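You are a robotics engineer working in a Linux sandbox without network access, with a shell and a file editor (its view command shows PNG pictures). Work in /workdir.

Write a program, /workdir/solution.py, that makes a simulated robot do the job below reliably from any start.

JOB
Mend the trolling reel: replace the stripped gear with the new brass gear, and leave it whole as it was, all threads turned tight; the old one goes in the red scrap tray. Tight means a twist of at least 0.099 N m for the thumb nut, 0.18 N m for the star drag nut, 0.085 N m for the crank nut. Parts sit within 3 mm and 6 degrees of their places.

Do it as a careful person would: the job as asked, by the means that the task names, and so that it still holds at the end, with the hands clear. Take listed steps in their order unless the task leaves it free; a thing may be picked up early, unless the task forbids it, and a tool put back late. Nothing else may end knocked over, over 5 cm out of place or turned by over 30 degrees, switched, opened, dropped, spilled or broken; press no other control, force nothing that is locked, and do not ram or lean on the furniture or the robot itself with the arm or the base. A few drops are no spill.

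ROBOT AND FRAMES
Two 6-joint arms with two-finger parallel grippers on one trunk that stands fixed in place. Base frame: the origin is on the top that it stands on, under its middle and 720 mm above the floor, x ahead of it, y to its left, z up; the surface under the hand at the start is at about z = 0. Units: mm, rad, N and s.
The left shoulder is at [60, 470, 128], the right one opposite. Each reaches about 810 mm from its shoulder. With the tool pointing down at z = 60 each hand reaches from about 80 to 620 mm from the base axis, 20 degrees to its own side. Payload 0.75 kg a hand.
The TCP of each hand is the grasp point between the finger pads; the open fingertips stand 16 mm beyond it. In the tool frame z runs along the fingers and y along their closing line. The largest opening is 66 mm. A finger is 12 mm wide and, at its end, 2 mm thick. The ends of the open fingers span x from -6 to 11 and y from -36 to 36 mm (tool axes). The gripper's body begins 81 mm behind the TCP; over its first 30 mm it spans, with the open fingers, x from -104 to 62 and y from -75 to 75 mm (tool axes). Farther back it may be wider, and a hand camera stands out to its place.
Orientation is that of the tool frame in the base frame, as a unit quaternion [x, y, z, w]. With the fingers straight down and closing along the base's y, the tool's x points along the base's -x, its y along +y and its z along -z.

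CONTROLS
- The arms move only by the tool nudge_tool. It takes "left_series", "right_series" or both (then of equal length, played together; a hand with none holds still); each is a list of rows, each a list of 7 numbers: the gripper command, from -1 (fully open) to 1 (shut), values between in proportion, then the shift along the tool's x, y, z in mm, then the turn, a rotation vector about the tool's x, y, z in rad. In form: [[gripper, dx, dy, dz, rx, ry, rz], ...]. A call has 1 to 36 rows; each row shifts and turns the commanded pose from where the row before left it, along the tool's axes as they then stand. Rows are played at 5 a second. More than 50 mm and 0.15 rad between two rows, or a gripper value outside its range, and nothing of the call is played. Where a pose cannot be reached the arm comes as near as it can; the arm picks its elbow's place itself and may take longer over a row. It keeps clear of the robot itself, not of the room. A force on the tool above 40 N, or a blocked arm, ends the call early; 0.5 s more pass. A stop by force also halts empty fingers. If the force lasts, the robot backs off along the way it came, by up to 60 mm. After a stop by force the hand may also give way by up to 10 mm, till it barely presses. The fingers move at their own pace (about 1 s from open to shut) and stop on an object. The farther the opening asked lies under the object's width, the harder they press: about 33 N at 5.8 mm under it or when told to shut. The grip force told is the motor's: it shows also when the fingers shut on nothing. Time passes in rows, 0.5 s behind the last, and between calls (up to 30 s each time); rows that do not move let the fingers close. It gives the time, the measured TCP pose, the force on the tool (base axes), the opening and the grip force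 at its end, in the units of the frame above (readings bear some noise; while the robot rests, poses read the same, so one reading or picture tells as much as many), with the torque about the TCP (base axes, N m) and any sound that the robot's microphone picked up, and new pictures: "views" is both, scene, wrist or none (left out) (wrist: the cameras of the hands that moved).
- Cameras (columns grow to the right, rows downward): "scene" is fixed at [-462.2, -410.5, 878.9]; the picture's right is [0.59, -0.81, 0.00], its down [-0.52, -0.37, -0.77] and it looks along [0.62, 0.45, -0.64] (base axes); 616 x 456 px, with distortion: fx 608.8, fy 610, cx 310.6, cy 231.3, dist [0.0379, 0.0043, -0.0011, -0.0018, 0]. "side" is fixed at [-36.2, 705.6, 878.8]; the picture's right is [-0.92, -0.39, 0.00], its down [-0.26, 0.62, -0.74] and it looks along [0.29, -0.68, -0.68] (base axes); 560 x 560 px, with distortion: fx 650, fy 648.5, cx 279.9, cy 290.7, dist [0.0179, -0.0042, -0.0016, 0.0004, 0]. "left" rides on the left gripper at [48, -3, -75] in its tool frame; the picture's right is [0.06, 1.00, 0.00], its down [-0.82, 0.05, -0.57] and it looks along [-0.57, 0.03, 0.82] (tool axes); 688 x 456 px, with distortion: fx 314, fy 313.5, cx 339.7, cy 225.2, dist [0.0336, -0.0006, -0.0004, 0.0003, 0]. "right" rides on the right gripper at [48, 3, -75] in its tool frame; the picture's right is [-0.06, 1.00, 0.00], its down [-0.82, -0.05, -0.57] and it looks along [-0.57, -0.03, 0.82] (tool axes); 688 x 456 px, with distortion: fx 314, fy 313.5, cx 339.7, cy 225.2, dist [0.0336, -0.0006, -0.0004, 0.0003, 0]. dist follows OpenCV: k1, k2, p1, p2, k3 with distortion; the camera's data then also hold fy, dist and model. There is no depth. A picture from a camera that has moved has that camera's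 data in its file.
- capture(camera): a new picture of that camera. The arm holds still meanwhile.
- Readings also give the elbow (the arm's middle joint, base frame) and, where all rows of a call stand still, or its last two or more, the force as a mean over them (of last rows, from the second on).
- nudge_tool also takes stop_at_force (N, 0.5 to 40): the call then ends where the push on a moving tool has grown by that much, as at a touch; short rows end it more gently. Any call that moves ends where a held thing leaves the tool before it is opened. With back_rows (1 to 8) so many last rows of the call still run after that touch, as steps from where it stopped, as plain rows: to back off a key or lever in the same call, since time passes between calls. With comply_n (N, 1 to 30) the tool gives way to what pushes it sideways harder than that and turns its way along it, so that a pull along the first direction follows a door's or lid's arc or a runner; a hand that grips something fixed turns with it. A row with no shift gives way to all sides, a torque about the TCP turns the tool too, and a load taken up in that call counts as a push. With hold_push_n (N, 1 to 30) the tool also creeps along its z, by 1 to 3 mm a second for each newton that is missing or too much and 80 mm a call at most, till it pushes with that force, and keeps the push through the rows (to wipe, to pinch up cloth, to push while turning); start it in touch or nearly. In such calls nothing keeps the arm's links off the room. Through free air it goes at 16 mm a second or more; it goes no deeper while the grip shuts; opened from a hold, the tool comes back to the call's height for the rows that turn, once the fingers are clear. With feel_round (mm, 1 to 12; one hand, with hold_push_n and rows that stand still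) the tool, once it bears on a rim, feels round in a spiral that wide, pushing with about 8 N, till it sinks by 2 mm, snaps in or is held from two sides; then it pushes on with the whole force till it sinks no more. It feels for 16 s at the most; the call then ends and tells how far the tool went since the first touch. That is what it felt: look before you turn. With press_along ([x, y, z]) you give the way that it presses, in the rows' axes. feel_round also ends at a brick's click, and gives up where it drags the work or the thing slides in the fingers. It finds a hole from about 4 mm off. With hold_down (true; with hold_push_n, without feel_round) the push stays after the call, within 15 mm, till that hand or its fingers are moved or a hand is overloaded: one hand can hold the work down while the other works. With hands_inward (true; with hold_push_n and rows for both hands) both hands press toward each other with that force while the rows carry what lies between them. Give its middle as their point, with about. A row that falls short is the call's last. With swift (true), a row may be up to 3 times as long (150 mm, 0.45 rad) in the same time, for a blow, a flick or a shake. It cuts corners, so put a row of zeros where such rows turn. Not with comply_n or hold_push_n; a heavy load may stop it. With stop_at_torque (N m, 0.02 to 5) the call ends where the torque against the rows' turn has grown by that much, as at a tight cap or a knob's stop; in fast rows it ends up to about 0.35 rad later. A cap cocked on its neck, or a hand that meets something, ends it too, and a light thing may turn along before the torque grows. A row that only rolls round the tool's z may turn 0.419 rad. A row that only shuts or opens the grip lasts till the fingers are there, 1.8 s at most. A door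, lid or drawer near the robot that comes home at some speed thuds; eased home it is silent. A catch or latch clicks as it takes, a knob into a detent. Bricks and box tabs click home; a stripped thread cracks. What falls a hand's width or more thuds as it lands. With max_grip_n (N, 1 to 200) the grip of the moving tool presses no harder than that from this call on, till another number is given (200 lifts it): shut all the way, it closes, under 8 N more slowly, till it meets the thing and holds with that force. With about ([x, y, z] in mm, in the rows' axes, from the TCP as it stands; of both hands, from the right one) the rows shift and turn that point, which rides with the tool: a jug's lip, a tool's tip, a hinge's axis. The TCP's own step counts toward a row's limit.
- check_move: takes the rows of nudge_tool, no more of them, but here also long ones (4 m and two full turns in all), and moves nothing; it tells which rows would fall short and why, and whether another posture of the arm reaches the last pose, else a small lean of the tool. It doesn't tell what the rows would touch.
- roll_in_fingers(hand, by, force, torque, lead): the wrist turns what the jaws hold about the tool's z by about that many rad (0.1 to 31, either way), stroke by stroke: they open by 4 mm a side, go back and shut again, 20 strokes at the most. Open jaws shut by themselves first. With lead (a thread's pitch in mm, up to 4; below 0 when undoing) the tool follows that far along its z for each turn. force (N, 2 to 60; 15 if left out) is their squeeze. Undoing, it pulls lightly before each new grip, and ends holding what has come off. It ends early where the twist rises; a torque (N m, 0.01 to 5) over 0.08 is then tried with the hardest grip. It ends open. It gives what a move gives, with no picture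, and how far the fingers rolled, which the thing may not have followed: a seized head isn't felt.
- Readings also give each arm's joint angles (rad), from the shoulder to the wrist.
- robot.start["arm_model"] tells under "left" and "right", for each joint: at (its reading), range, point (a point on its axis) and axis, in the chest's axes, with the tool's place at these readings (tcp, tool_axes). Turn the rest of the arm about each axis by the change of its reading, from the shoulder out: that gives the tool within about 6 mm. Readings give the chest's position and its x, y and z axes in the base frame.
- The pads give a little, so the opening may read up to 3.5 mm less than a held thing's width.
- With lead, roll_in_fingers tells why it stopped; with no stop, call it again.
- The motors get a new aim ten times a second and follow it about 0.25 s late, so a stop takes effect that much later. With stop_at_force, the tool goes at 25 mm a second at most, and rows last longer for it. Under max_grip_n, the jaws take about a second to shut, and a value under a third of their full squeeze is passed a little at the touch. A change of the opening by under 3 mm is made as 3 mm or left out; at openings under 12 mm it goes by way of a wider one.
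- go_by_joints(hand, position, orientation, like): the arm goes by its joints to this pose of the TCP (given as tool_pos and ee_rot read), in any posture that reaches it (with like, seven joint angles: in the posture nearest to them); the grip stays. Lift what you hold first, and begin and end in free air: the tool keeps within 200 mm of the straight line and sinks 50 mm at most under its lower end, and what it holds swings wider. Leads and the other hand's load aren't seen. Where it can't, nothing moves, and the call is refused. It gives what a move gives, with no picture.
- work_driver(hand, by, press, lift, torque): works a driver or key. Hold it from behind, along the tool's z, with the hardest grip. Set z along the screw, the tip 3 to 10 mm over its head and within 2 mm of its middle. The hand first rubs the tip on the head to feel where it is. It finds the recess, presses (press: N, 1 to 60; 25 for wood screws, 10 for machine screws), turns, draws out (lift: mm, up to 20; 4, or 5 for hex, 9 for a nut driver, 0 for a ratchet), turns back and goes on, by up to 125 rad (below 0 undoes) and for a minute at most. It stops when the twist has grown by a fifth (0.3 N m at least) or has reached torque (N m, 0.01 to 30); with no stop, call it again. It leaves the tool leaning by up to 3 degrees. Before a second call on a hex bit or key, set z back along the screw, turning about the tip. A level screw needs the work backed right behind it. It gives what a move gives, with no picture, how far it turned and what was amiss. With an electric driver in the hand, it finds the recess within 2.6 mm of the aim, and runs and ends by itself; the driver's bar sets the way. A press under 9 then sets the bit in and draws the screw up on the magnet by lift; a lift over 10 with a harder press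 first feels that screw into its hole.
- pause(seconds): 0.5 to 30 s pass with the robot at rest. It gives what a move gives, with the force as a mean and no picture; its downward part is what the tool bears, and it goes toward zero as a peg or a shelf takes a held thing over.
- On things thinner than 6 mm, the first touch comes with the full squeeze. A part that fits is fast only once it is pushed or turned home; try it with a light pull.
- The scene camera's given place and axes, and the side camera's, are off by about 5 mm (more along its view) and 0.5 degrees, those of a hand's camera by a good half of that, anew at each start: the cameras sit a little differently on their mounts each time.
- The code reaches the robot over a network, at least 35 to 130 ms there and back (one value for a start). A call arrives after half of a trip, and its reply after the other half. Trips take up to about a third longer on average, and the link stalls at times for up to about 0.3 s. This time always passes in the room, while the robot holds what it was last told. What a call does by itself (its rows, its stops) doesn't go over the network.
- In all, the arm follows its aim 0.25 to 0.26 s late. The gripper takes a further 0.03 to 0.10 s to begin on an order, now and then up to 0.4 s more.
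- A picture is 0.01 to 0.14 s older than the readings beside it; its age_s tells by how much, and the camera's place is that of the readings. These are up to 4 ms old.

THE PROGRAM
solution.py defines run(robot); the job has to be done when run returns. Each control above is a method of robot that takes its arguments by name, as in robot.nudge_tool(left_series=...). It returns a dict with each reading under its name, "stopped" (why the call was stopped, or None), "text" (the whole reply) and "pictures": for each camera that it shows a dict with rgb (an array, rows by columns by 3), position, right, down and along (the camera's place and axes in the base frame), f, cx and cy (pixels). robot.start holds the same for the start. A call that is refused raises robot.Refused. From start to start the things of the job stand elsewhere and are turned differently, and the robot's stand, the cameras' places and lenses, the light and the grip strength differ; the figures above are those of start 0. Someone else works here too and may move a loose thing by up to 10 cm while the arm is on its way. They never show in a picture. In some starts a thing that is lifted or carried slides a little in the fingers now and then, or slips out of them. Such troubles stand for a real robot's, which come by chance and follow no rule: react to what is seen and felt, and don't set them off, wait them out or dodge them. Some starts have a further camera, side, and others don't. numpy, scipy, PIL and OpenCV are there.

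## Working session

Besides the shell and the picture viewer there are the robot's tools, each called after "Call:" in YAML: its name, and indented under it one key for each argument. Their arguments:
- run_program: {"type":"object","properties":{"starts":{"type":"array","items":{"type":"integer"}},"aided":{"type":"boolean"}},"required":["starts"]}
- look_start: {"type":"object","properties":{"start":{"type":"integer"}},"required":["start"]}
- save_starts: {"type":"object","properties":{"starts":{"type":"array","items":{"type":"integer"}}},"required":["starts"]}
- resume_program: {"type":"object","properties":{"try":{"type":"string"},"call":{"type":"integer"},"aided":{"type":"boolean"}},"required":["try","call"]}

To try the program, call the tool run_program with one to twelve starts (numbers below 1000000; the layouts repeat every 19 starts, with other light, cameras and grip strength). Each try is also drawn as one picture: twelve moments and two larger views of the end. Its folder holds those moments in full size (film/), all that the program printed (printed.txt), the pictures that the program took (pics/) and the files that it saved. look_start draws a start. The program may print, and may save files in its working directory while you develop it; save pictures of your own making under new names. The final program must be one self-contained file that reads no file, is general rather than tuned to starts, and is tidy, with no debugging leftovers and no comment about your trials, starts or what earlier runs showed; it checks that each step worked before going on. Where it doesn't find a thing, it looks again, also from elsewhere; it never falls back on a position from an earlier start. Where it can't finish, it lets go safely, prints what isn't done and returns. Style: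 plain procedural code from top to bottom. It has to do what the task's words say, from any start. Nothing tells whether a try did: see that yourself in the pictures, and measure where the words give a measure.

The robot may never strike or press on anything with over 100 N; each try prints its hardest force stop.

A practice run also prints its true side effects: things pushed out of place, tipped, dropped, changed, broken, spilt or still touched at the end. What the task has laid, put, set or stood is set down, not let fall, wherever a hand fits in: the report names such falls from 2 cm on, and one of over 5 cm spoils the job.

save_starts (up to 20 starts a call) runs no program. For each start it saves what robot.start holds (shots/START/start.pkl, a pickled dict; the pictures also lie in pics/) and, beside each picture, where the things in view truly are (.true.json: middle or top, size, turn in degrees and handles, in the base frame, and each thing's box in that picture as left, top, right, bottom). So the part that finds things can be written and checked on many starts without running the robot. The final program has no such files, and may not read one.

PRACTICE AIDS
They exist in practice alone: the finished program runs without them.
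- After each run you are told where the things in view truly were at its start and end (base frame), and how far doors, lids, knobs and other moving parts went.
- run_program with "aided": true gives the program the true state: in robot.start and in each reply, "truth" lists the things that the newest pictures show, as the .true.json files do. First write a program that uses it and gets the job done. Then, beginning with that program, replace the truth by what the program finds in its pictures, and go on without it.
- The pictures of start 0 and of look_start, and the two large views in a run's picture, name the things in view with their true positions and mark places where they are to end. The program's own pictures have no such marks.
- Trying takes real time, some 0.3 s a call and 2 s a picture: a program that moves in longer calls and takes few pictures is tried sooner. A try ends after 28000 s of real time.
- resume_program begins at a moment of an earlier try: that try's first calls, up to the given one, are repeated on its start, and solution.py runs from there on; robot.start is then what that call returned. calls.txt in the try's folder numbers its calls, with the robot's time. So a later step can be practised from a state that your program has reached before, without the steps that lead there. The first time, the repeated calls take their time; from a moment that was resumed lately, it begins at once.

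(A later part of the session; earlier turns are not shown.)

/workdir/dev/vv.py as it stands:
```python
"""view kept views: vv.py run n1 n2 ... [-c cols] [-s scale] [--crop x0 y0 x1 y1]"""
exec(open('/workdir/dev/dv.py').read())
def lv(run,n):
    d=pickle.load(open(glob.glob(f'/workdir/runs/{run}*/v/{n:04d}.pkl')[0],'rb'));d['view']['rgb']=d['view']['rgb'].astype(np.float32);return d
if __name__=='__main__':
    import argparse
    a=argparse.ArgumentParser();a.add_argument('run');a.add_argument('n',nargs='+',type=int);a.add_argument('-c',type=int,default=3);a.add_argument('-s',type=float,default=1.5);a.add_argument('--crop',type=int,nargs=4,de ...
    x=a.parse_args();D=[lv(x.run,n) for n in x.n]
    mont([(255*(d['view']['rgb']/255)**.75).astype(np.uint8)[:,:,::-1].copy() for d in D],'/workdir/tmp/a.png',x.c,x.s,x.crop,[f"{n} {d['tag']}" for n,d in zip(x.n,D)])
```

```bash
cd /workdir && ls dev runs && wc -l dev/p*.py dev/x_*.py dev/m1.py
```

```text
dev:
ba.py
base0.py
dv.py
e1.py
e10.py
e11.py
e12.py
e13.py
e2.py
e3.py
e4.py
e5.py
e6.py
e7.py
e8.py
e9.py
m0.py
m1.py
mk.sh
mont.py
p10_geometry.py
p20_solids.py
p25_colours.py
p30_vision.py
p32_search.py
p34_fingers.py
p40_arm.py
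p42_motion.py
p44_look.py
plot.py
vv.py
x_common.py
x_model.py

runs:
002_start0
003_start0
003_start11
003_start14
004_start0
004_start14
005_start0
006_start0
007_start0
008_start0
009_start0
010_start0
011_start0
012_start0
013_start0
014_start0
015_start0
016_start0
017_start0
018_start0
   54 dev/p10_geometry.py
   23 dev/p20_solids.py
   10 dev/p25_colours.py
  232 dev/p30_vision.py
   36 dev/p32_search.py
   44 dev/p34_fingers.py
   46 dev/p40_arm.py
  168 dev/p42_motion.py
   27 dev/p44_look.py
   13 dev/plot.py
   31 dev/x_common.py
   78 dev/x_model.py
   37 dev/m1.py
  799 total
```

```bash
cd /workdir && cat dev/p10*.py dev/p20*.py dev/p25*.py dev/p30*.py
```

```text
import cv2
import numpy as np
from scipy.spatial.transform import Rotation

# ---------------------------------------------------------------------------------------------
# Poses: 4 x 4 matrices in mm. Angles are in degrees unless a name or a comment says rad.
# ---------------------------------------------------------------------------------------------


def frame(position=(0, 0, 0), yaw=0.0, axes=None):
    pose = np.eye(4)
    pose[:3, :3] = Rotation.from_euler("z", yaw, degrees=True).as_matrix() if axes is None else axes
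    pose[:3, 3] = position
    return pose


def inverse(pose):
    return frame(-pose[:3, :3].T @ pose[:3, 3], axes=pose[:3, :3].T)


def carry(pose, points):
    return np.asarray(points, float) @ pose[:3, :3].T + pose[:3, 3]


def twist(six):
    """The pose for a shift (mm) and a rotation vector (rad)."""
    return frame(six[:3], axes=Rotation.from_rotvec(six[3:]).as_matrix())


def untwist(pose):
    return np.r_[pose[:3, 3], Rotation.from_matrix(pose[:3, :3]).as_rotvec()]


def yaw_of(pose):
    return float(np.degrees(np.arctan2(pose[1, 0], pose[0, 0])))


def lean_of(pose):
    return float(np.degrees(np.arccos(min(1.0, abs(pose[2, 2])))))


def wrap(angle, period=360.0):
    return (angle + period / 2) % period - period / 2


def spread(shift, turn):
    """Standard deviations of a pose: mm and degrees, one number or three of each."""
    return np.r_[np.ones(3) * shift, np.radians(np.ones(3) * turn)]


def length(vector):
    return float(np.linalg.norm(vector))


# ---------------------------------------------------------------------------------------------
# Shapes: each thing is a list of solids. A solid is a unit cone or box under an affine map,
# with a colour and the edges worth looking for (t: top rim, b: bottom rim, s: sides).
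# ---------------------------------------------------------------------------------------------


def solid(is_round, half_x, half_y, low, high, colour, edges, at=(0, 0), yaw=0.0, taper=1.0):
    place = frame((at[0], at[1], low), yaw) @ np.diag([half_x, half_y, high - low, 1.0])
    return {"round": is_round, "place": place, "taper": taper, "colour": colour, "edges": edges}


def disc(radius, low, high, colour, edges="", at=(0, 0), top=None):
    return solid(True, radius, radius, low, high, colour, edges, at, taper=(top or radius) / radius)


def block(half_x, half_y, low, high, colour, edges="", at=(0, 0)):
    return solid(False, half_x, half_y, low, high, colour, edges, at)


def placed(shape, pose):
    return [{**piece, "place": pose @ piece["place"]} for piece in shape]


# Ranges of log red/green, log blue/green and log brightness, each against the bench.
COLOURS = {"wood": ((0.33, 0.6), (-0.42, -0.15), (-1.0, 0.15)),
           "red": ((0.8, 1.9), (0.05, 0.35), (-1.6, 0.1)),
           "blue": ((-0.7, -0.1), (0.45, 1.1), (-1.4, 0.4)),
           "gold": ((0.3, 0.6), (-1.1, -0.45), (-1.2, 0.45)),
           "black": ((0.05, 0.3), (0.0, 0.25), (-2.2, -0.7)),
           "steel": ((0.1, 0.25), (0.08, 0.22), (-0.5, 0.7))}
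VIVID = ("wood", "red", "blue", "gold", "black")


# ---------------------------------------------------------------------------------------------
# Seeing: solids are ray-cast into a picture, and their edges are fitted to the picture's edges.
# Pixel coordinates are those of a pinhole camera; the lens's distortion enters on lookup.
# ---------------------------------------------------------------------------------------------


def tones(rgb):
    """Log red/green, log blue/green and log brightness of colours."""
    logs = np.log(rgb + 12.0)
    return np.stack([logs[..., 0] - logs[..., 1], logs[..., 2] - logs[..., 1], np.log(rgb.mean(-1) + 12.0)], -1)


def make_view(picture, pose=None, bench=None):
    """A picture with its camera's pose, and with the bench's colour in it as a grey card."""
    given = frame(picture["position"], axes=np.array([picture["right"], picture["down"], picture["along"]]).T)
    view = {"rgb": picture["rgb"].astype(np.float32), "pose": twist(untwist(given)) if pose is None else pose,
            "focal": np.array([picture["f"], picture.get("fy", picture["f"])]),
            "centre": np.array([picture["cx"], picture["cy"]]),
            "dist": np.array(picture.get("dist", np.zeros(5)), float), "blind": None}
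    view["bench"] = bench_tone(view) if bench is None else bench
    return view


def bench_tone(view):
    """The commonest bright colour of the part of the bench that lies between the arms."""
    spots = np.dstack([pixel_grid((-20, -380), (330, 380), 5), np.zeros((152, 70))])
    rgb, seen = look_up(view, pixels_of(view, carry(inverse(view["pose"]), spots)))
    tone = tones(cv2.blur(rgb, (3, 3)))[seen] if seen.sum() > 200 else tones(view["rgb"][::8, ::8]).reshape(-1, 3)
    tone = tone[tone[:, 2] > np.percentile(tone[:, 2], 90) - 0.9]
    middle = np.array([-0.17, -0.12])
    for reach in (0.3, 0.15, 0.08, 0.05, 0.05):
        away = np.hypot(*(tone[:, :2] - middle).T)
        near = tone[away <= max(reach, np.percentile(away, 5))]
        middle = np.median(near[:, :2], 0)
    return np.median(near, 0)


def pixels_of(view, points):
    """Pixels of points given in the camera's frame."""
    return points[..., :2] / np.maximum(points[..., 2:], 1.0) * view["focal"] + view["centre"]


def rays_of(view, pixels):
    flat = (np.asarray(pixels, float) - view["centre"]) / view["focal"]
    return np.concatenate([flat, np.ones_like(flat[..., :1])], -1)


def look_up(view, pixels):
    """Colours at a 2-d array of pixels, and which of them are inside the picture and not behind a finger."""
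    x, y = np.moveaxis((pixels - view["centre"]) / view["focal"], -1, 0)
    k1, k2, p1, p2, k3 = view["dist"]
    r2 = np.minimum(x * x + y * y, 4.0)
    gain = 1 + r2 * (k1 + r2 * (k2 + r2 * k3))
    u = (x * gain + 2 * p1 * x * y + p2 * (r2 + 2 * x * x)) * view["focal"][0] + view["centre"][0]
    v = (y * gain + p1 * (r2 + 2 * y * y) + 2 * p2 * x * y) * view["focal"][1] + view["centre"][1]
    rows, columns = view["rgb"].shape[:2]
    seen = (u > 0.5) & (u < columns - 1.5) & (v > 0.5) & (v < rows - 1.5)
    u, v = np.clip(u, 0, columns - 1).astype(np.float32), np.clip(v, 0, rows - 1).astype(np.float32)
    if view["blind"] is not None:
        whole = np.round(pixels).astype(int)
        seen &= view["blind"][np.clip(whole[..., 1], 0, rows - 1), np.clip(whole[..., 0], 0, columns - 1)] == 0
    return cv2.remap(view["rgb"], u, v, cv2.INTER_LINEAR), seen


def likeness(view, rgb, colour):
    """How well colours match a named one, from 0 to 1."""
    if colour not in COLOURS:
        return np.full(rgb.shape[:-1], 0.6)
    tone = tones(rgb) - view["bench"]
    low, high = np.array(COLOURS[colour], float).T
    outside = np.maximum(0, np.maximum(low - tone, tone - high)) / (0.07, 0.07, 0.2)
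    return np.exp(-0.5 * (outside ** 2).sum(-1))


def cast(solids, rays):
    """Depth, solid number (-1: none) and face of what rays meet first; all in the camera's frame."""
    depth = np.full(len(rays), np.inf)
    which, face = np.full(len(rays), -1), np.zeros(len(rays), int)
    unit = rays / np.linalg.norm(rays, axis=1, keepdims=True)
    for number, piece in enumerate(solids):
        place = piece["place"]
        middle = carry(place, (0, 0, 0.5))
        radius = length(place[:3, :3] * (max(1, piece["taper"]), max(1, piece["taper"]), 0.5))
        near = np.flatnonzero(middle @ middle - (unit @ middle) ** 2 < radius ** 2)
        if not len(near):
            continue
        back = np.linalg.inv(place)
        eye, way = back[:3, 3], rays[near] @ back[:3, :3].T
        way[np.abs(way) < 1e-12] = 1e-12
        hits = [((level - eye[2]) / way[:, 2], side) for level, side in ((1, 1), (0, 2))]
        slope = piece["taper"] - 1
        if piece["round"]:
            a = way[:, 0] ** 2 + way[:, 1] ** 2 - (slope * way[:, 2]) ** 2
            b = way[:, :2] @ eye[:2] - slope * way[:, 2] * (1 + slope * eye[2])
            root = b * b - a * (eye[:2] @ eye[:2] - (1 + slope * eye[2]) ** 2)
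            hits.append((np.where(root > 0, (-b - np.sqrt(np.abs(root))) / a, -1), 0))
        else:
            hits += [((np.sign(eye[k]) - eye[k]) / way[:, k], 3 + k) for k in (0, 1)]
        for far, side in hits:
            x, y, z = (eye + far[:, None] * way).T
            wide = np.hypot(x, y) / (1 + slope * z.clip(0, 1)) if piece["round"] else np.maximum(abs(x), abs(y))
            good = (far > 0) & (far < depth[near]) & (wide < 1 + 1e-6) & (abs(z - 0.5) < 0.5 + 1e-6)
            depth[near[good]], which[near[good]], face[near[good]] = far[good], number, side
    return depth, which, face


def outline(view, piece, gap):
    """Points along a solid's edges, about gap pixels apart, and points just further on; unit coordinates."""
    place, taper = piece["place"], piece["taper"]
    steps = view["focal"][0] / max(30.0, place[2, 3]) / gap * np.linalg.norm(place[:3, :3], axis=0)
    paths = []

    def line(a, b):
        count = max(1, int(length((np.array(b) - a) * steps)))
        share = ((np.arange(count) + 0.5) / count)[:, None]
        paths.append([a + (np.array(b) - a) * (share + extra) for extra in (0, 1e-3)])

    corners = [(1, 1), (-1, 1), (-1, -1), (1, -1)]
    for letter, level, radius in (("b", 0.0, 1.0), ("t", 1.0, taper)):
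        if letter in piece["edges"] and piece["round"]:
            angles = np.linspace(0, 2 * np.pi, max(8, int(np.pi * radius * (steps[0] + steps[1]))), endpoint=False)
            paths.append([np.c_[radius * np.cos(a), radius * np.sin(a), a * 0 + level] for a in (angles, angles + 1e-3)])
        elif letter in piece["edges"]:
            for k in range(4):
                line(np.array([*corners[k - 1], level]), (*corners[k], level))
    if "s" in piece["edges"] and piece["round"]:
        eye = np.linalg.inv(place)[:3, 3]
        ratio = (1 + (taper - 1) * eye[2]) / max(1e-9, np.hypot(*eye[:2]))
        for side in (-1, 1) if abs(ratio) < 1 else ():
            angle = np.arctan2(eye[1], eye[0]) + side * np.arccos(ratio)
            line(np.array([np.cos(angle), np.sin(angle), 0]), (taper * np.cos(angle), taper * np.sin(angle), 1))
    elif "s" in piece["edges"]:
        for corner in corners:
            line(np.array([*corner, 0.0]), (*corner, 1))
    return [np.vstack([path[k] for path in paths] + [np.zeros((0, 3))]) for k in (0, 1)]


def visible_edges(view, solids, count, gap=3.0):
    """The clean edge points of the first count solids (camera's frame), with the colours on their two sides."""
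    points, ahead, owner = [], [], []
    for number, piece in enumerate(solids[:count]):
        here, next_ = outline(view, piece, gap)
        points.append(carry(piece["place"], here * (1.0005, 1.0005, 1)))
        ahead.append(carry(piece["place"], next_ * (1.0005, 1.0005, 1)))
        owner.append(np.full(len(here), number))
    points, ahead, owner = np.vstack(points), np.vstack(ahead), np.concatenate(owner)
    pixels = pixels_of(view, points)
    along = pixels_of(view, ahead) - pixels
    normals = along[:, ::-1] * (1, -1) / (np.linalg.norm(along, axis=1, keepdims=True) + 1e-12)
    probes = pixels[:, None] + normals[:, None] * np.array([-2.2, -0.3, 0, 0.3, 2.2])[:, None]
    keep = look_up(view, probes)[1].all(1) & (points[:, 2] > 20)
    points, normals, owner, probes = points[keep], normals[keep], owner[keep], probes[keep]
    depth, which, face = (a.reshape(-1, 5) for a in cast(solids, rays_of(view, probes.reshape(-1, 2))))
    patch = which * 8 + face
    names = np.array([piece["colour"] for piece in solids] + ["around"])[which]
    keep = ((depth[:, 2] > points[:, 2] - 0.6) & (patch[:, 1] != patch[:, 3])
            & (patch[:, 0] == patch[:, 1]) & (patch[:, 3] == patch[:, 4])
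            & ((which[:, 1] == owner) | (which[:, 3] == owner))
            & ((names[:, 1] != names[:, 3]) | (which[:, 1] == which[:, 3]) | (np.abs(depth[:, 1].clip(0, 1e4) - depth[:, 3].clip(0, 1e4)) > 3)))
    return {"points": points[keep], "normals": normals[keep], "owner": owner[keep], "sides": names[keep][:, [1, 3]]}


def edge_scores(view, edges, reach):
    """For each edge point, along its normal: offsets (pixels), the strength of the edge there, and its fitness."""
    offsets = np.arange(-reach - 3, reach + 3.1, 0.5)
    normals = edges["normals"][:, None]
    line = pixels_of(view, edges["points"])[:, None] + normals * offsets[:, None]
    rgb, seen = look_up(view, line)
    rgb = (rgb + sum(look_up(view, line + side * normals[..., ::-1] * (1, -1))[0] for side in (-1, 1))) / 3
    level = np.exp(view["bench"][2])
    strength = np.linalg.norm(rgb[:, 8:-4] - rgb[:, 4:-8], axis=-1) / level
    fitness = strength / (strength + 0.12) * (strength > 0.05) * seen[:, 2:-10] * seen[:, 10:-2]
    for side, colours in ((0, (rgb[:, :-12] + rgb[:, 2:-10]) / 2), (1, (rgb[:, 12:] + rgb[:, 10:-2]) / 2)):
        for name in set(edges["sides"][:, side]):
            rows = edges["sides"][:, side] == name
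            match = likeness(view, colours[rows], name)
            for other in set(edges["sides"][rows, 1 - side]) & set(VIVID) if name not in COLOURS else ():
                facing = edges["sides"][rows, 1 - side] == other
                match[facing] = 1 - 0.8 * likeness(view, colours[rows][facing], other)
            fitness[rows] *= match + 0.02
    return offsets[6:-6], strength, fitness


def edge_peaks(view, edges, reach):
    """Where the picture has edges along each normal: sub-pixel offsets, and their fitness (0 off the peaks)."""
    offsets, strength, fitness = edge_scores(view, edges, reach)
    before, here, after = strength[:, :-2], strength[:, 1:-1], strength[:, 2:]
    peak = (here > before) & (here >= after)
    finer = 0.25 * (before - after) / np.minimum(before - 2 * here + after, -1e-6)
    return offsets[1:-1] + np.where(peak, finer, 0), fitness[:, 1:-1] * peak


def edge_slopes(view, edges, pivot):
    """How each edge point moves along its normal with a twist about pivot (a pose in the camera's frame)."""
    points, scaled = edges["points"], edges["normals"] * view["focal"]
    pull = np.c_[scaled, -(scaled * points[:, :2]).sum(1) / points[:, 2]] / points[:, 2:]
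    return np.c_[pull @ pivot[:3, :3], np.cross(points - pivot[:3, 3], pull) @ pivot[:3, :3]]


def fit_edges(view, edges_at, pivot, sigma, reaches):
    """Move a thing so that its edges, edges_at(motion), fall on the picture's: by a twist about pivot that is
    expected to be within sigma. Gives that motion (base frame), its covariance and how many edges matched."""
    state, motion, prior = np.zeros(6), np.eye(4), np.diag(1 / np.asarray(sigma) ** 2)
    for reach in reaches:
        edges = edges_at(motion)
        if len(edges["points"]) < 8:
            return {"motion": motion, "share": 0.0, "matched": 0, "covariance": np.linalg.inv(prior)}
        offsets, fitness = edge_peaks(view, edges, reach)
        slopes = edge_slopes(view, edges, inverse(view["pose"]) @ motion @ pivot)
        step = np.zeros(6)
        for blur in np.geomspace(reach * 0.6, max(0.45, reach * 0.2), 8):
            pull = fitness * np.exp(-0.5 * ((offsets - (slopes @ step)[:, None]) / blur) ** 2)
            weight = pull.sum(1) / (pull.sum(1) + 0.12)
            target = (pull * offsets).sum(1) / (pull.sum(1) + 1e-9)
            scaled = slopes.T * weight / (4 * blur ** 2)
            information = scaled @ slopes + prior
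            step = np.linalg.solve(information, scaled @ target - prior @ state)
        state = untwist(twist(state) @ twist(step))
        motion = pivot @ twist(state) @ inverse(pivot)
    close = (fitness * (np.abs(offsets - (slopes @ step)[:, None]) < 1.0)).max(1) > 0.1
    return {"motion": motion, "share": float(close.mean()), "matched": int(close.sum()),
            "covariance": np.linalg.inv(information)}


def fit_solids(view, moving, still, pivot, sigma, reaches=(12, 6, 3, 2)):
    """fit_edges for solids (base frame), among still ones that may hide them."""
    to_camera = inverse(view["pose"])
    still = placed(still, to_camera)
    return fit_edges(view, lambda motion: visible_edges(view, placed(moving, to_camera @ motion) + still, len(moving)),
                     pivot, sigma, reaches)
```

```bash
cd /workdir && cat dev/p32*.py dev/p34*.py dev/p40*.py dev/p42*.py dev/p44*.py
```

```text
def pixel_grid(low, high, step):
    return np.stack(np.meshgrid(np.arange(low[0], high[0], step), np.arange(low[1], high[1], step)), -1).astype(float)


def pixel_box(view, solids):
    """The corners of the patch of picture that solids (camera's frame) cover."""
    corners = np.array([(x, y, z) for x in (-1, 1) for y in (-1, 1) for z in (0, 1)], float)
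    pixels = pixels_of(view, np.vstack([carry(piece["place"], corners) for piece in solids]))
    size = np.array(view["rgb"].shape[1::-1])
    return np.clip(pixels.min(0), -0.3 * size, 1.3 * size), np.clip(pixels.max(0), -0.3 * size, 1.3 * size)


def match_colours(view, moving, still, reach):
    """Slide the solids' coloured outline over the picture, by up to reach pixels. Returns the best match
    (1: perfect, 0: none) and the shift in pixels."""
    to_camera = inverse(view["pose"])
    solids = placed(moving + still, to_camera)
    low, high = pixel_box(view, solids[:len(moving)])
    step = max(1.0, float(np.sqrt(np.prod(high - low))) / 60)
    margin, slide = 3 * step + 2, step * np.ceil(reach / step)
    grid = pixel_grid(low - margin, high + margin, step)
    which = cast(solids, rays_of(view, grid.reshape(-1, 2)))[1].reshape(grid.shape[:2])
    names = np.array([piece["colour"] for piece in solids] + ["around"])[which]
    rgb, seen = look_up(view, pixel_grid(grid[0, 0] - slide, grid[-1, -1] + slide + step / 2, step))
    total, area = 0.0, 0.0
    for name in {piece["colour"] for piece in moving} & set(COLOURS):
        inside = ((names == name) & (which < len(moving))).astype(np.float32)
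        ring = cv2.dilate(inside, np.ones((7, 7))) * (names != name)
        template = inside - 0.7 * ring * min(1.0, inside.sum() / (ring.sum() + 1))
        found = np.where(seen, likeness(view, rgb, name), 0.2).astype(np.float32)
        total = total + cv2.matchTemplate(found, template.astype(np.float32), cv2.TM_CCORR) / np.sqrt(inside.sum() + 1)
        area += np.sqrt(inside.sum() + 1)
    row, column = np.unravel_index(np.argmax(total), total.shape)
    return float(total.max() / area), np.array([column, row]) * step - slide


def finger_corners(width, side):
    """A finger's outline as the hand's camera sees it (tool frame): from the root of its back to its tip, and on
    along the far edge of its pad."""
    corners = np.array([(12.56, 10.42, -4), (8.8, 1.0, 16), (8.8, -0.12, 16), (-1.3, -0.12, 16), (-15.7, 3.83, -24)])
    return (corners + (0, width / 2, 0)) * (1, side, 1)


def finger_edges(tool, width):
    """Edge points of both fingers for a tool whose pose is given in the camera's frame."""
    points, ahead = [], []
    for side in (-1, 1):
        corners = carry(tool, finger_corners(width, side)[::side])
        for k, count in enumerate((20, 0, 8, 20)[::side]):
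            share = np.linspace(0.15, 0.85, count)[:, None]
            points.append(corners[k] + (corners[k + 1] - corners[k]) * share)
            ahead.append(corners[k] + (corners[k + 1] - corners[k]) * (share + 0.01))
    points, ahead = np.vstack(points), np.vstack(ahead)
    along = ahead[:, :2] / ahead[:, 2:] - points[:, :2] / points[:, 2:]
    return {"points": points, "normals": along[:, ::-1] * (-1, 1) / np.linalg.norm(along, axis=1, keepdims=True),
            "sides": np.array([("black", "around")] * len(points))}


def finger_mask(view, mount, width):
    """The pixels that the fingers cover."""
    mask = np.zeros(view["rgb"].shape[:2], np.uint8)
    for side in (-1, 1):
        back, *tip, pad = pixels_of(view, carry(inverse(mount), finger_corners(width, side)))
        back, pad = tip[0] + (back - tip[0]) * 2.6, tip[-1] + (pad - tip[-1]) * 6
        outward = np.array([side * 700.0, 0])
        cv2.fillPoly(mask, [np.round([back + outward, back, *tip, pad, pad + outward]).astype(np.int32)], 1)
    return cv2.dilate(mask, np.ones((3, 3), np.uint8))


def find_mount(picture, tool, width):
    """Where a hand's camera truly sits in the tool frame, from the open fingers in its picture; None if unclear."""
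    view = make_view(picture)
    view["pose"] = inverse(tool) @ view["pose"]
    fits = [fit_edges(view, lambda motion, shift=shift: finger_edges(inverse(view["pose"]) @ motion @ frame(shift), width),
                      np.eye(4), spread(4, 0.2), (16, 8, 4, 2)) | {"shift": shift}
            for shift in [(x, y, 0) for x in (0, -5, 5) for y in (0, -4, 4)]]
    best = max(fits, key=lambda fit: fit["share"])
    return inverse(best["motion"] @ frame(best["shift"])) @ view["pose"] if best["share"] > 0.6 else None


# ---------------------------------------------------------------------------------------------
# The arm's kinematics, in its six moving joints (rad).
# ---------------------------------------------------------------------------------------------


def make_chain(start, hand):
    model = start["arm_model"][hand]
    moving = [k for k, axis in enumerate(model["axis"]) if length(axis) > 0.5]
    chest = frame(start["chest position"], axes=np.array(start["chest axes"]).T)
    tool = twist(untwist(chest @ frame(model["tcp"], axes=np.array(model["tool_axes"]).T)))
    points, axes = carry(chest, model["point"])[moving], np.array(model["axis"])[moving] @ chest[:3, :3].T
    points[5], axes[5] = tool[:3, 3], tool[:3, 2] * np.sign(axes[5] @ tool[:3, 2])
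    return {"moving": moving, "at": np.array(model["at"])[moving], "range": np.array(model["range"])[moving],
            "points": points, "axes": axes / np.linalg.norm(axes, axis=1, keepdims=True), "tool": tool}


def forward(chain, joints):
    """The tool's pose, and its Jacobian (shift of the TCP and turn, base axes)."""
    turns = Rotation.from_rotvec(chain["axes"] * (joints - chain["at"])[:, None]).as_matrix()
    pose, points, axes = np.eye(4), [], []
    for turn, point, axis in zip(turns, chain["points"], chain["axes"]):
        points.append(carry(pose, point))
        axes.append(pose[:3, :3] @ axis)
        pose = pose @ frame(point - turn @ point, axes=turn)
    pose = pose @ chain["tool"]
    return pose, np.vstack([np.cross(axes, pose[:3, 3] - points).T, np.transpose(axes)])


def gap_between(pose, goal):
    """Shift and turn (base axes) that take a pose to another."""
    return np.r_[goal[:3, 3] - pose[:3, 3], Rotation.from_matrix(goal[:3, :3] @ pose[:3, :3].T).as_rotvec()]


def joints_for(chain, goal, near):
    """The joint angles next to given ones that put the tool at a pose, or as close as they can."""
    joints, scale = np.array(near, float), np.array([1, 1, 1, 200, 200, 200])
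    for _ in range(40):
        pose, jacobian = forward(chain, joints)
        error, jacobian = gap_between(pose, goal) * scale, jacobian * scale[:, None]
        if length(error) < 0.005:
            break
        step = np.linalg.solve(jacobian.T @ jacobian + np.eye(6) * 4, jacobian.T @ error)
        joints += step / max(1.0, length(step) / 0.4)
    return joints


# ---------------------------------------------------------------------------------------------
# Moving. An arm's record holds its read joints, the command that it follows, and the estimated
# errors of the readings (a lasting part, and one that changes with the posture). Goals are true
# poses. A joint sticks while its command leads it by less than its friction band; so it is
# commanded past its goal by that much, and afterwards back to the middle of the band.
# ---------------------------------------------------------------------------------------------

DOWN = np.diag([-1.0, 1.0, -1.0, 1.0])
FULL_OPENING = 66.0
FINGERTIPS = 16.0
SAG = np.array([0, -0.012, 0, 0, 0, 0])
SLACK = np.array([3.0, 18.0, 6.0, 2.5, 3.0, 3.5]) / 1000
LASTING_ERROR = np.radians([1.5, 1.5, 1.5, 3.0, 3.0, 4.0])
POSTURE_ERROR = np.radians([0.2, 0.25, 0.25, 0.25, 0.3, 0.4])
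SHOULDER, WRIST, ROLL = np.eye(6)[1], np.eye(6)[3] + np.eye(6)[4], np.eye(6)[5]


def tips_at(position, yaw):
    """The tool's pose when it points down with its fingertips at a position."""
    return frame(position, yaw) @ DOWN @ frame((0, 0, -FINGERTIPS))


def make_arm(robot, hand):
    arm = {"robot": robot, "hand": hand, "chain": make_chain(robot.start, hand), "grip": -1.0, "mount": None,
           "bench": None, "errors": np.zeros(12), "doubt": np.diag(np.r_[LASTING_ERROR, POSTURE_ERROR] ** 2),
           "band": np.array([SAG - SLACK, SAG + SLACK])}
    take_readings(arm, robot.start)
    arm["command"] = at_ease(arm)
    return arm


def take_readings(arm, reply):
    """The joint angles are those that agree best with all the rounded readings."""
    hand, chain = arm["hand"], arm["chain"]
    angles = np.array(reply[hand + "_joint angles"])[chain["moving"]]
    read = frame(reply[hand + "_tool_pos"], axes=Rotation.from_quat(reply[hand + "_ee_rot"]).as_matrix())
    pose, jacobian = forward(chain, angles)
    weights = np.repeat([0.02, 1.0], 3)
    slopes = jacobian * weights[:, None]
    joints = angles + np.linalg.solve(slopes.T @ slopes + np.eye(6), slopes.T @ (gap_between(pose, read) * weights))
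    moved = length((joints - arm.get("joints", joints)) * (1, 1, 1, 1, 1, 0.15))
    keep = np.repeat([1.0, np.exp(-moved / 0.6)], 6)
    arm["errors"] *= keep
    arm["doubt"] = arm["doubt"] * np.outer(keep, keep) + np.diag((1 - keep ** 2) * np.tile(POSTURE_ERROR, 2) ** 2)
    arm.update(joints=joints, reply=reply, width=reply[hand + "_width"], squeeze=reply[hand + "_finger_force"])


def joint_errors(arm):
    return arm["errors"][:6] + arm["errors"][6:]


def tool_pose(arm):
    """The tool's true pose."""
    return forward(arm["chain"], arm["joints"] + joint_errors(arm))[0]


def tips_of(arm):
    return carry(tool_pose(arm), (0, 0, FINGERTIPS))


def joints_at(arm, goal, near=None):
    """What the joints read when the tool truly is at a pose."""
    errors = joint_errors(arm)
    return joints_for(arm["chain"], goal, (arm["joints"] if near is None else near) + errors) - errors


def at_ease(arm, joints=None):
    """The command under which the joints rest where they are."""
    return (arm["joints"] if joints is None else joints) + arm["band"].mean(0)


def row_between(arm, before, after):
    step = inverse(forward(arm["chain"], before)[0]) @ forward(arm["chain"], after)[0]
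    return [arm["grip"], *np.round(untwist(step), 6).tolist()]


def play(arm, commands, **options):
    """Command the joints through the given angles, a row each or more if need be. False if the arm was stopped."""
    steps = [arm["command"]]
    for command in commands:
        command = np.clip(command, *(arm["chain"]["range"] * 0.99).T)
        row = row_between(arm, steps[-1], command)
        count = 1 + int(max(length(row[1:4]) / 45, length(row[4:]) / (0.14 if any(row[1:6]) else 0.41)))
        steps += list(np.linspace(steps[-1], command, count + 1)[1:])
    for first in range(0, len(steps) - 1, 36):
        part = steps[first:first + 37]
        rows = [row_between(arm, before, after) for before, after in zip(part, part[1:])]
        reply = arm["robot"].nudge_tool(**{arm["hand"] + "_series": rows}, **options)
        take_readings(arm, reply)
        arm["command"] = at_ease(arm) if reply["stopped"] else part[-1]
        if reply["stopped"]:
            return False
    return True


def straight_path(arm, goal, pace=25.0):
    """Joint readings along the straight way to a pose, pace mm apart. The wrist rolls within its range."""
    start, near, path = tool_pose(arm), arm["joints"], []
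    roll = joints_at(arm, goal)[5]
    roll = wrap(roll, 2 * np.pi) if abs(roll) > arm["chain"]["range"][5, 1] else roll
    level = goal @ twist([0, 0, 0, 0, 0, -np.radians(yaw_of(inverse(start) @ goal))])
    gap = gap_between(start, level)
    count = int(np.ceil(max(1e-6, length(gap[:3]) / pace, (length(gap[3:]) + abs(roll - near[5])) / 0.1)))
    for share in np.arange(1, count + 1) / count:
        step = twist(gap * share)
        near = joints_at(arm, frame(start[:3, 3] + step[:3, 3], axes=step[:3, :3] @ start[:3, :3]), near)
        path.append(np.r_[near[:5], arm["joints"][5] + (roll - arm["joints"][5]) * share])
    return path


def follow(arm, path, free=True, **options):
    """Take the joints along a path. In free air, what they still lag at its end corrects their friction bands."""
    path = np.array([arm["joints"], *path])
    ways = np.sign(np.diff(path, axis=0)) * (np.ptp(path, axis=0) > 0.0007)
    commands = list(at_ease(arm, path[1:]) + ways * np.ptp(arm["band"], axis=0) / 2)
    if not play(arm, commands + commands[-1:] * 3 + [at_ease(arm, path[-1])], **options):
        return False
    if free:
        short = np.clip(path[-1] - arm["joints"], -0.02, 0.02) * np.abs(ways[-1])
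        other_side = 0.8 if length(path[-1, :5] - path[0, :5]) > 0.15 else 0.35
        arm["band"] += short * np.where(np.array([[-1], [1]]) == ways[-1], 0.8, other_side)
        arm["band"] = arm["band"].mean(0) + np.outer([-0.5, 0.5], np.ptp(arm["band"], axis=0).clip(SLACK, SLACK * 3.5))
    return True


def move(arm, goal, pace=25.0, **options):
    return follow(arm, straight_path(arm, goal, pace), **options)


def miss(arm, goal):
    """How far the fingertips are from where a pose would have them: sideways and in height (mm), and in angle."""
    gap = carry(goal, (0, 0, FINGERTIPS)) - tips_of(arm)
    return length(gap[:2]), abs(gap[2]), float(np.degrees(length(gap_between(tool_pose(arm), goal)[3:])))


def trim(arm, goal):
    """Shift the fingertips sideways with the wrist alone. A dying swing shakes its joints loose."""
    pose, jacobian = forward(arm["chain"], arm["joints"] + joint_errors(arm))
    slopes = jacobian[:2, 3:5] + np.cross(jacobian[3:, 3:5].T, pose[:3, 2] * FINGERTIPS).T[:2]
    step = np.linalg.lstsq(slopes, (carry(goal, (0, 0, FINGERTIPS)) - tips_of(arm))[:2], rcond=None)[0]
    command = np.r_[at_ease(arm)[:3], arm["command"][3:5] + step * 0.75, arm["command"][5]]
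    play(arm, [command + WRIST * swing / 1000 for swing in (-13, 11, -9, 8, -6, 4, -2, 0)])


def settle(arm, goal, within=0.45, height=1.0):
    """Go to a pose in free air, and trim until the readings say that the tool is there."""
    for _ in range(12):
        off = miss(arm, goal)
        if off[0] > 2.5 or off[1] > height or off[2] > 1.2:
            move(arm, goal, 20.0)
        elif off[0] > within:
            trim(arm, goal)
        else:
            return True
    return False


def set_grip(arm, opening, force=200, rows=4):
    arm["grip"] = float(np.clip(1 - 2 * opening / FULL_OPENING, -1, 1))
    play(arm, [at_ease(arm)] * rows, max_grip_n=force)


def roll(arm, angle, pace=0.4, **options):
    """Turn the last joint by an angle (rad; positive is clockwise from above) and leave the others as they are."""
    count = int(np.ceil(abs(angle) / pace + 1e-9))
    return play(arm, [arm["command"] + ROLL * angle * min(k + 1, count) / count for k in range(count + 1)], **options)


def hand_view(arm):
    """A new picture of a hand's camera, with the camera's estimated true pose."""
    play(arm, [arm["command"]], views="wrist")
    view = make_view(arm["reply"]["pictures"][arm["hand"]], tool_pose(arm) @ arm["mount"], arm["bench"])
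    view["blind"] = finger_mask(view, arm["mount"], arm["width"])
    return view


def calibrate(arm, view, landmarks, pivot):
    """Correct the arm's readings, and the view's pose, by where fixed things appear in the view."""
    tool, jacobian = forward(arm["chain"], arm["joints"] + joint_errors(arm))
    jacobian[:3] += np.cross(jacobian[3:].T, pivot[:3, 3] - tool[:3, 3]).T
    slopes = np.hstack([jacobian, jacobian])
    expected = slopes @ arm["doubt"] @ slopes.T
    sigma = np.sqrt(np.diag(expected)) * 1.5 + spread(1.0, 0.4)
    fit = fit_solids(view, landmarks, arm.get("cover", []), frame(pivot[:3, 3]), sigma,
                     (20, 12, 6, 3, 2) if sigma[:3].max() > 5 else (8, 4, 2))
    if fit["share"] < 0.35 or fit["matched"] < 40:
        return fit
    seen = gap_between(frame(pivot[:3, 3]), inverse(fit["motion"]) @ frame(pivot[:3, 3]))
    gain = arm["doubt"] @ slopes.T @ np.linalg.inv(expected + fit["covariance"] * 4 + np.diag(spread(0.1, 0.1) ** 2))
    arm["errors"] += gain @ seen
    arm["doubt"] -= gain @ slopes @ arm["doubt"]
    view["pose"] = tool_pose(arm) @ arm["mount"]
    return fit | {"seen": seen}
```

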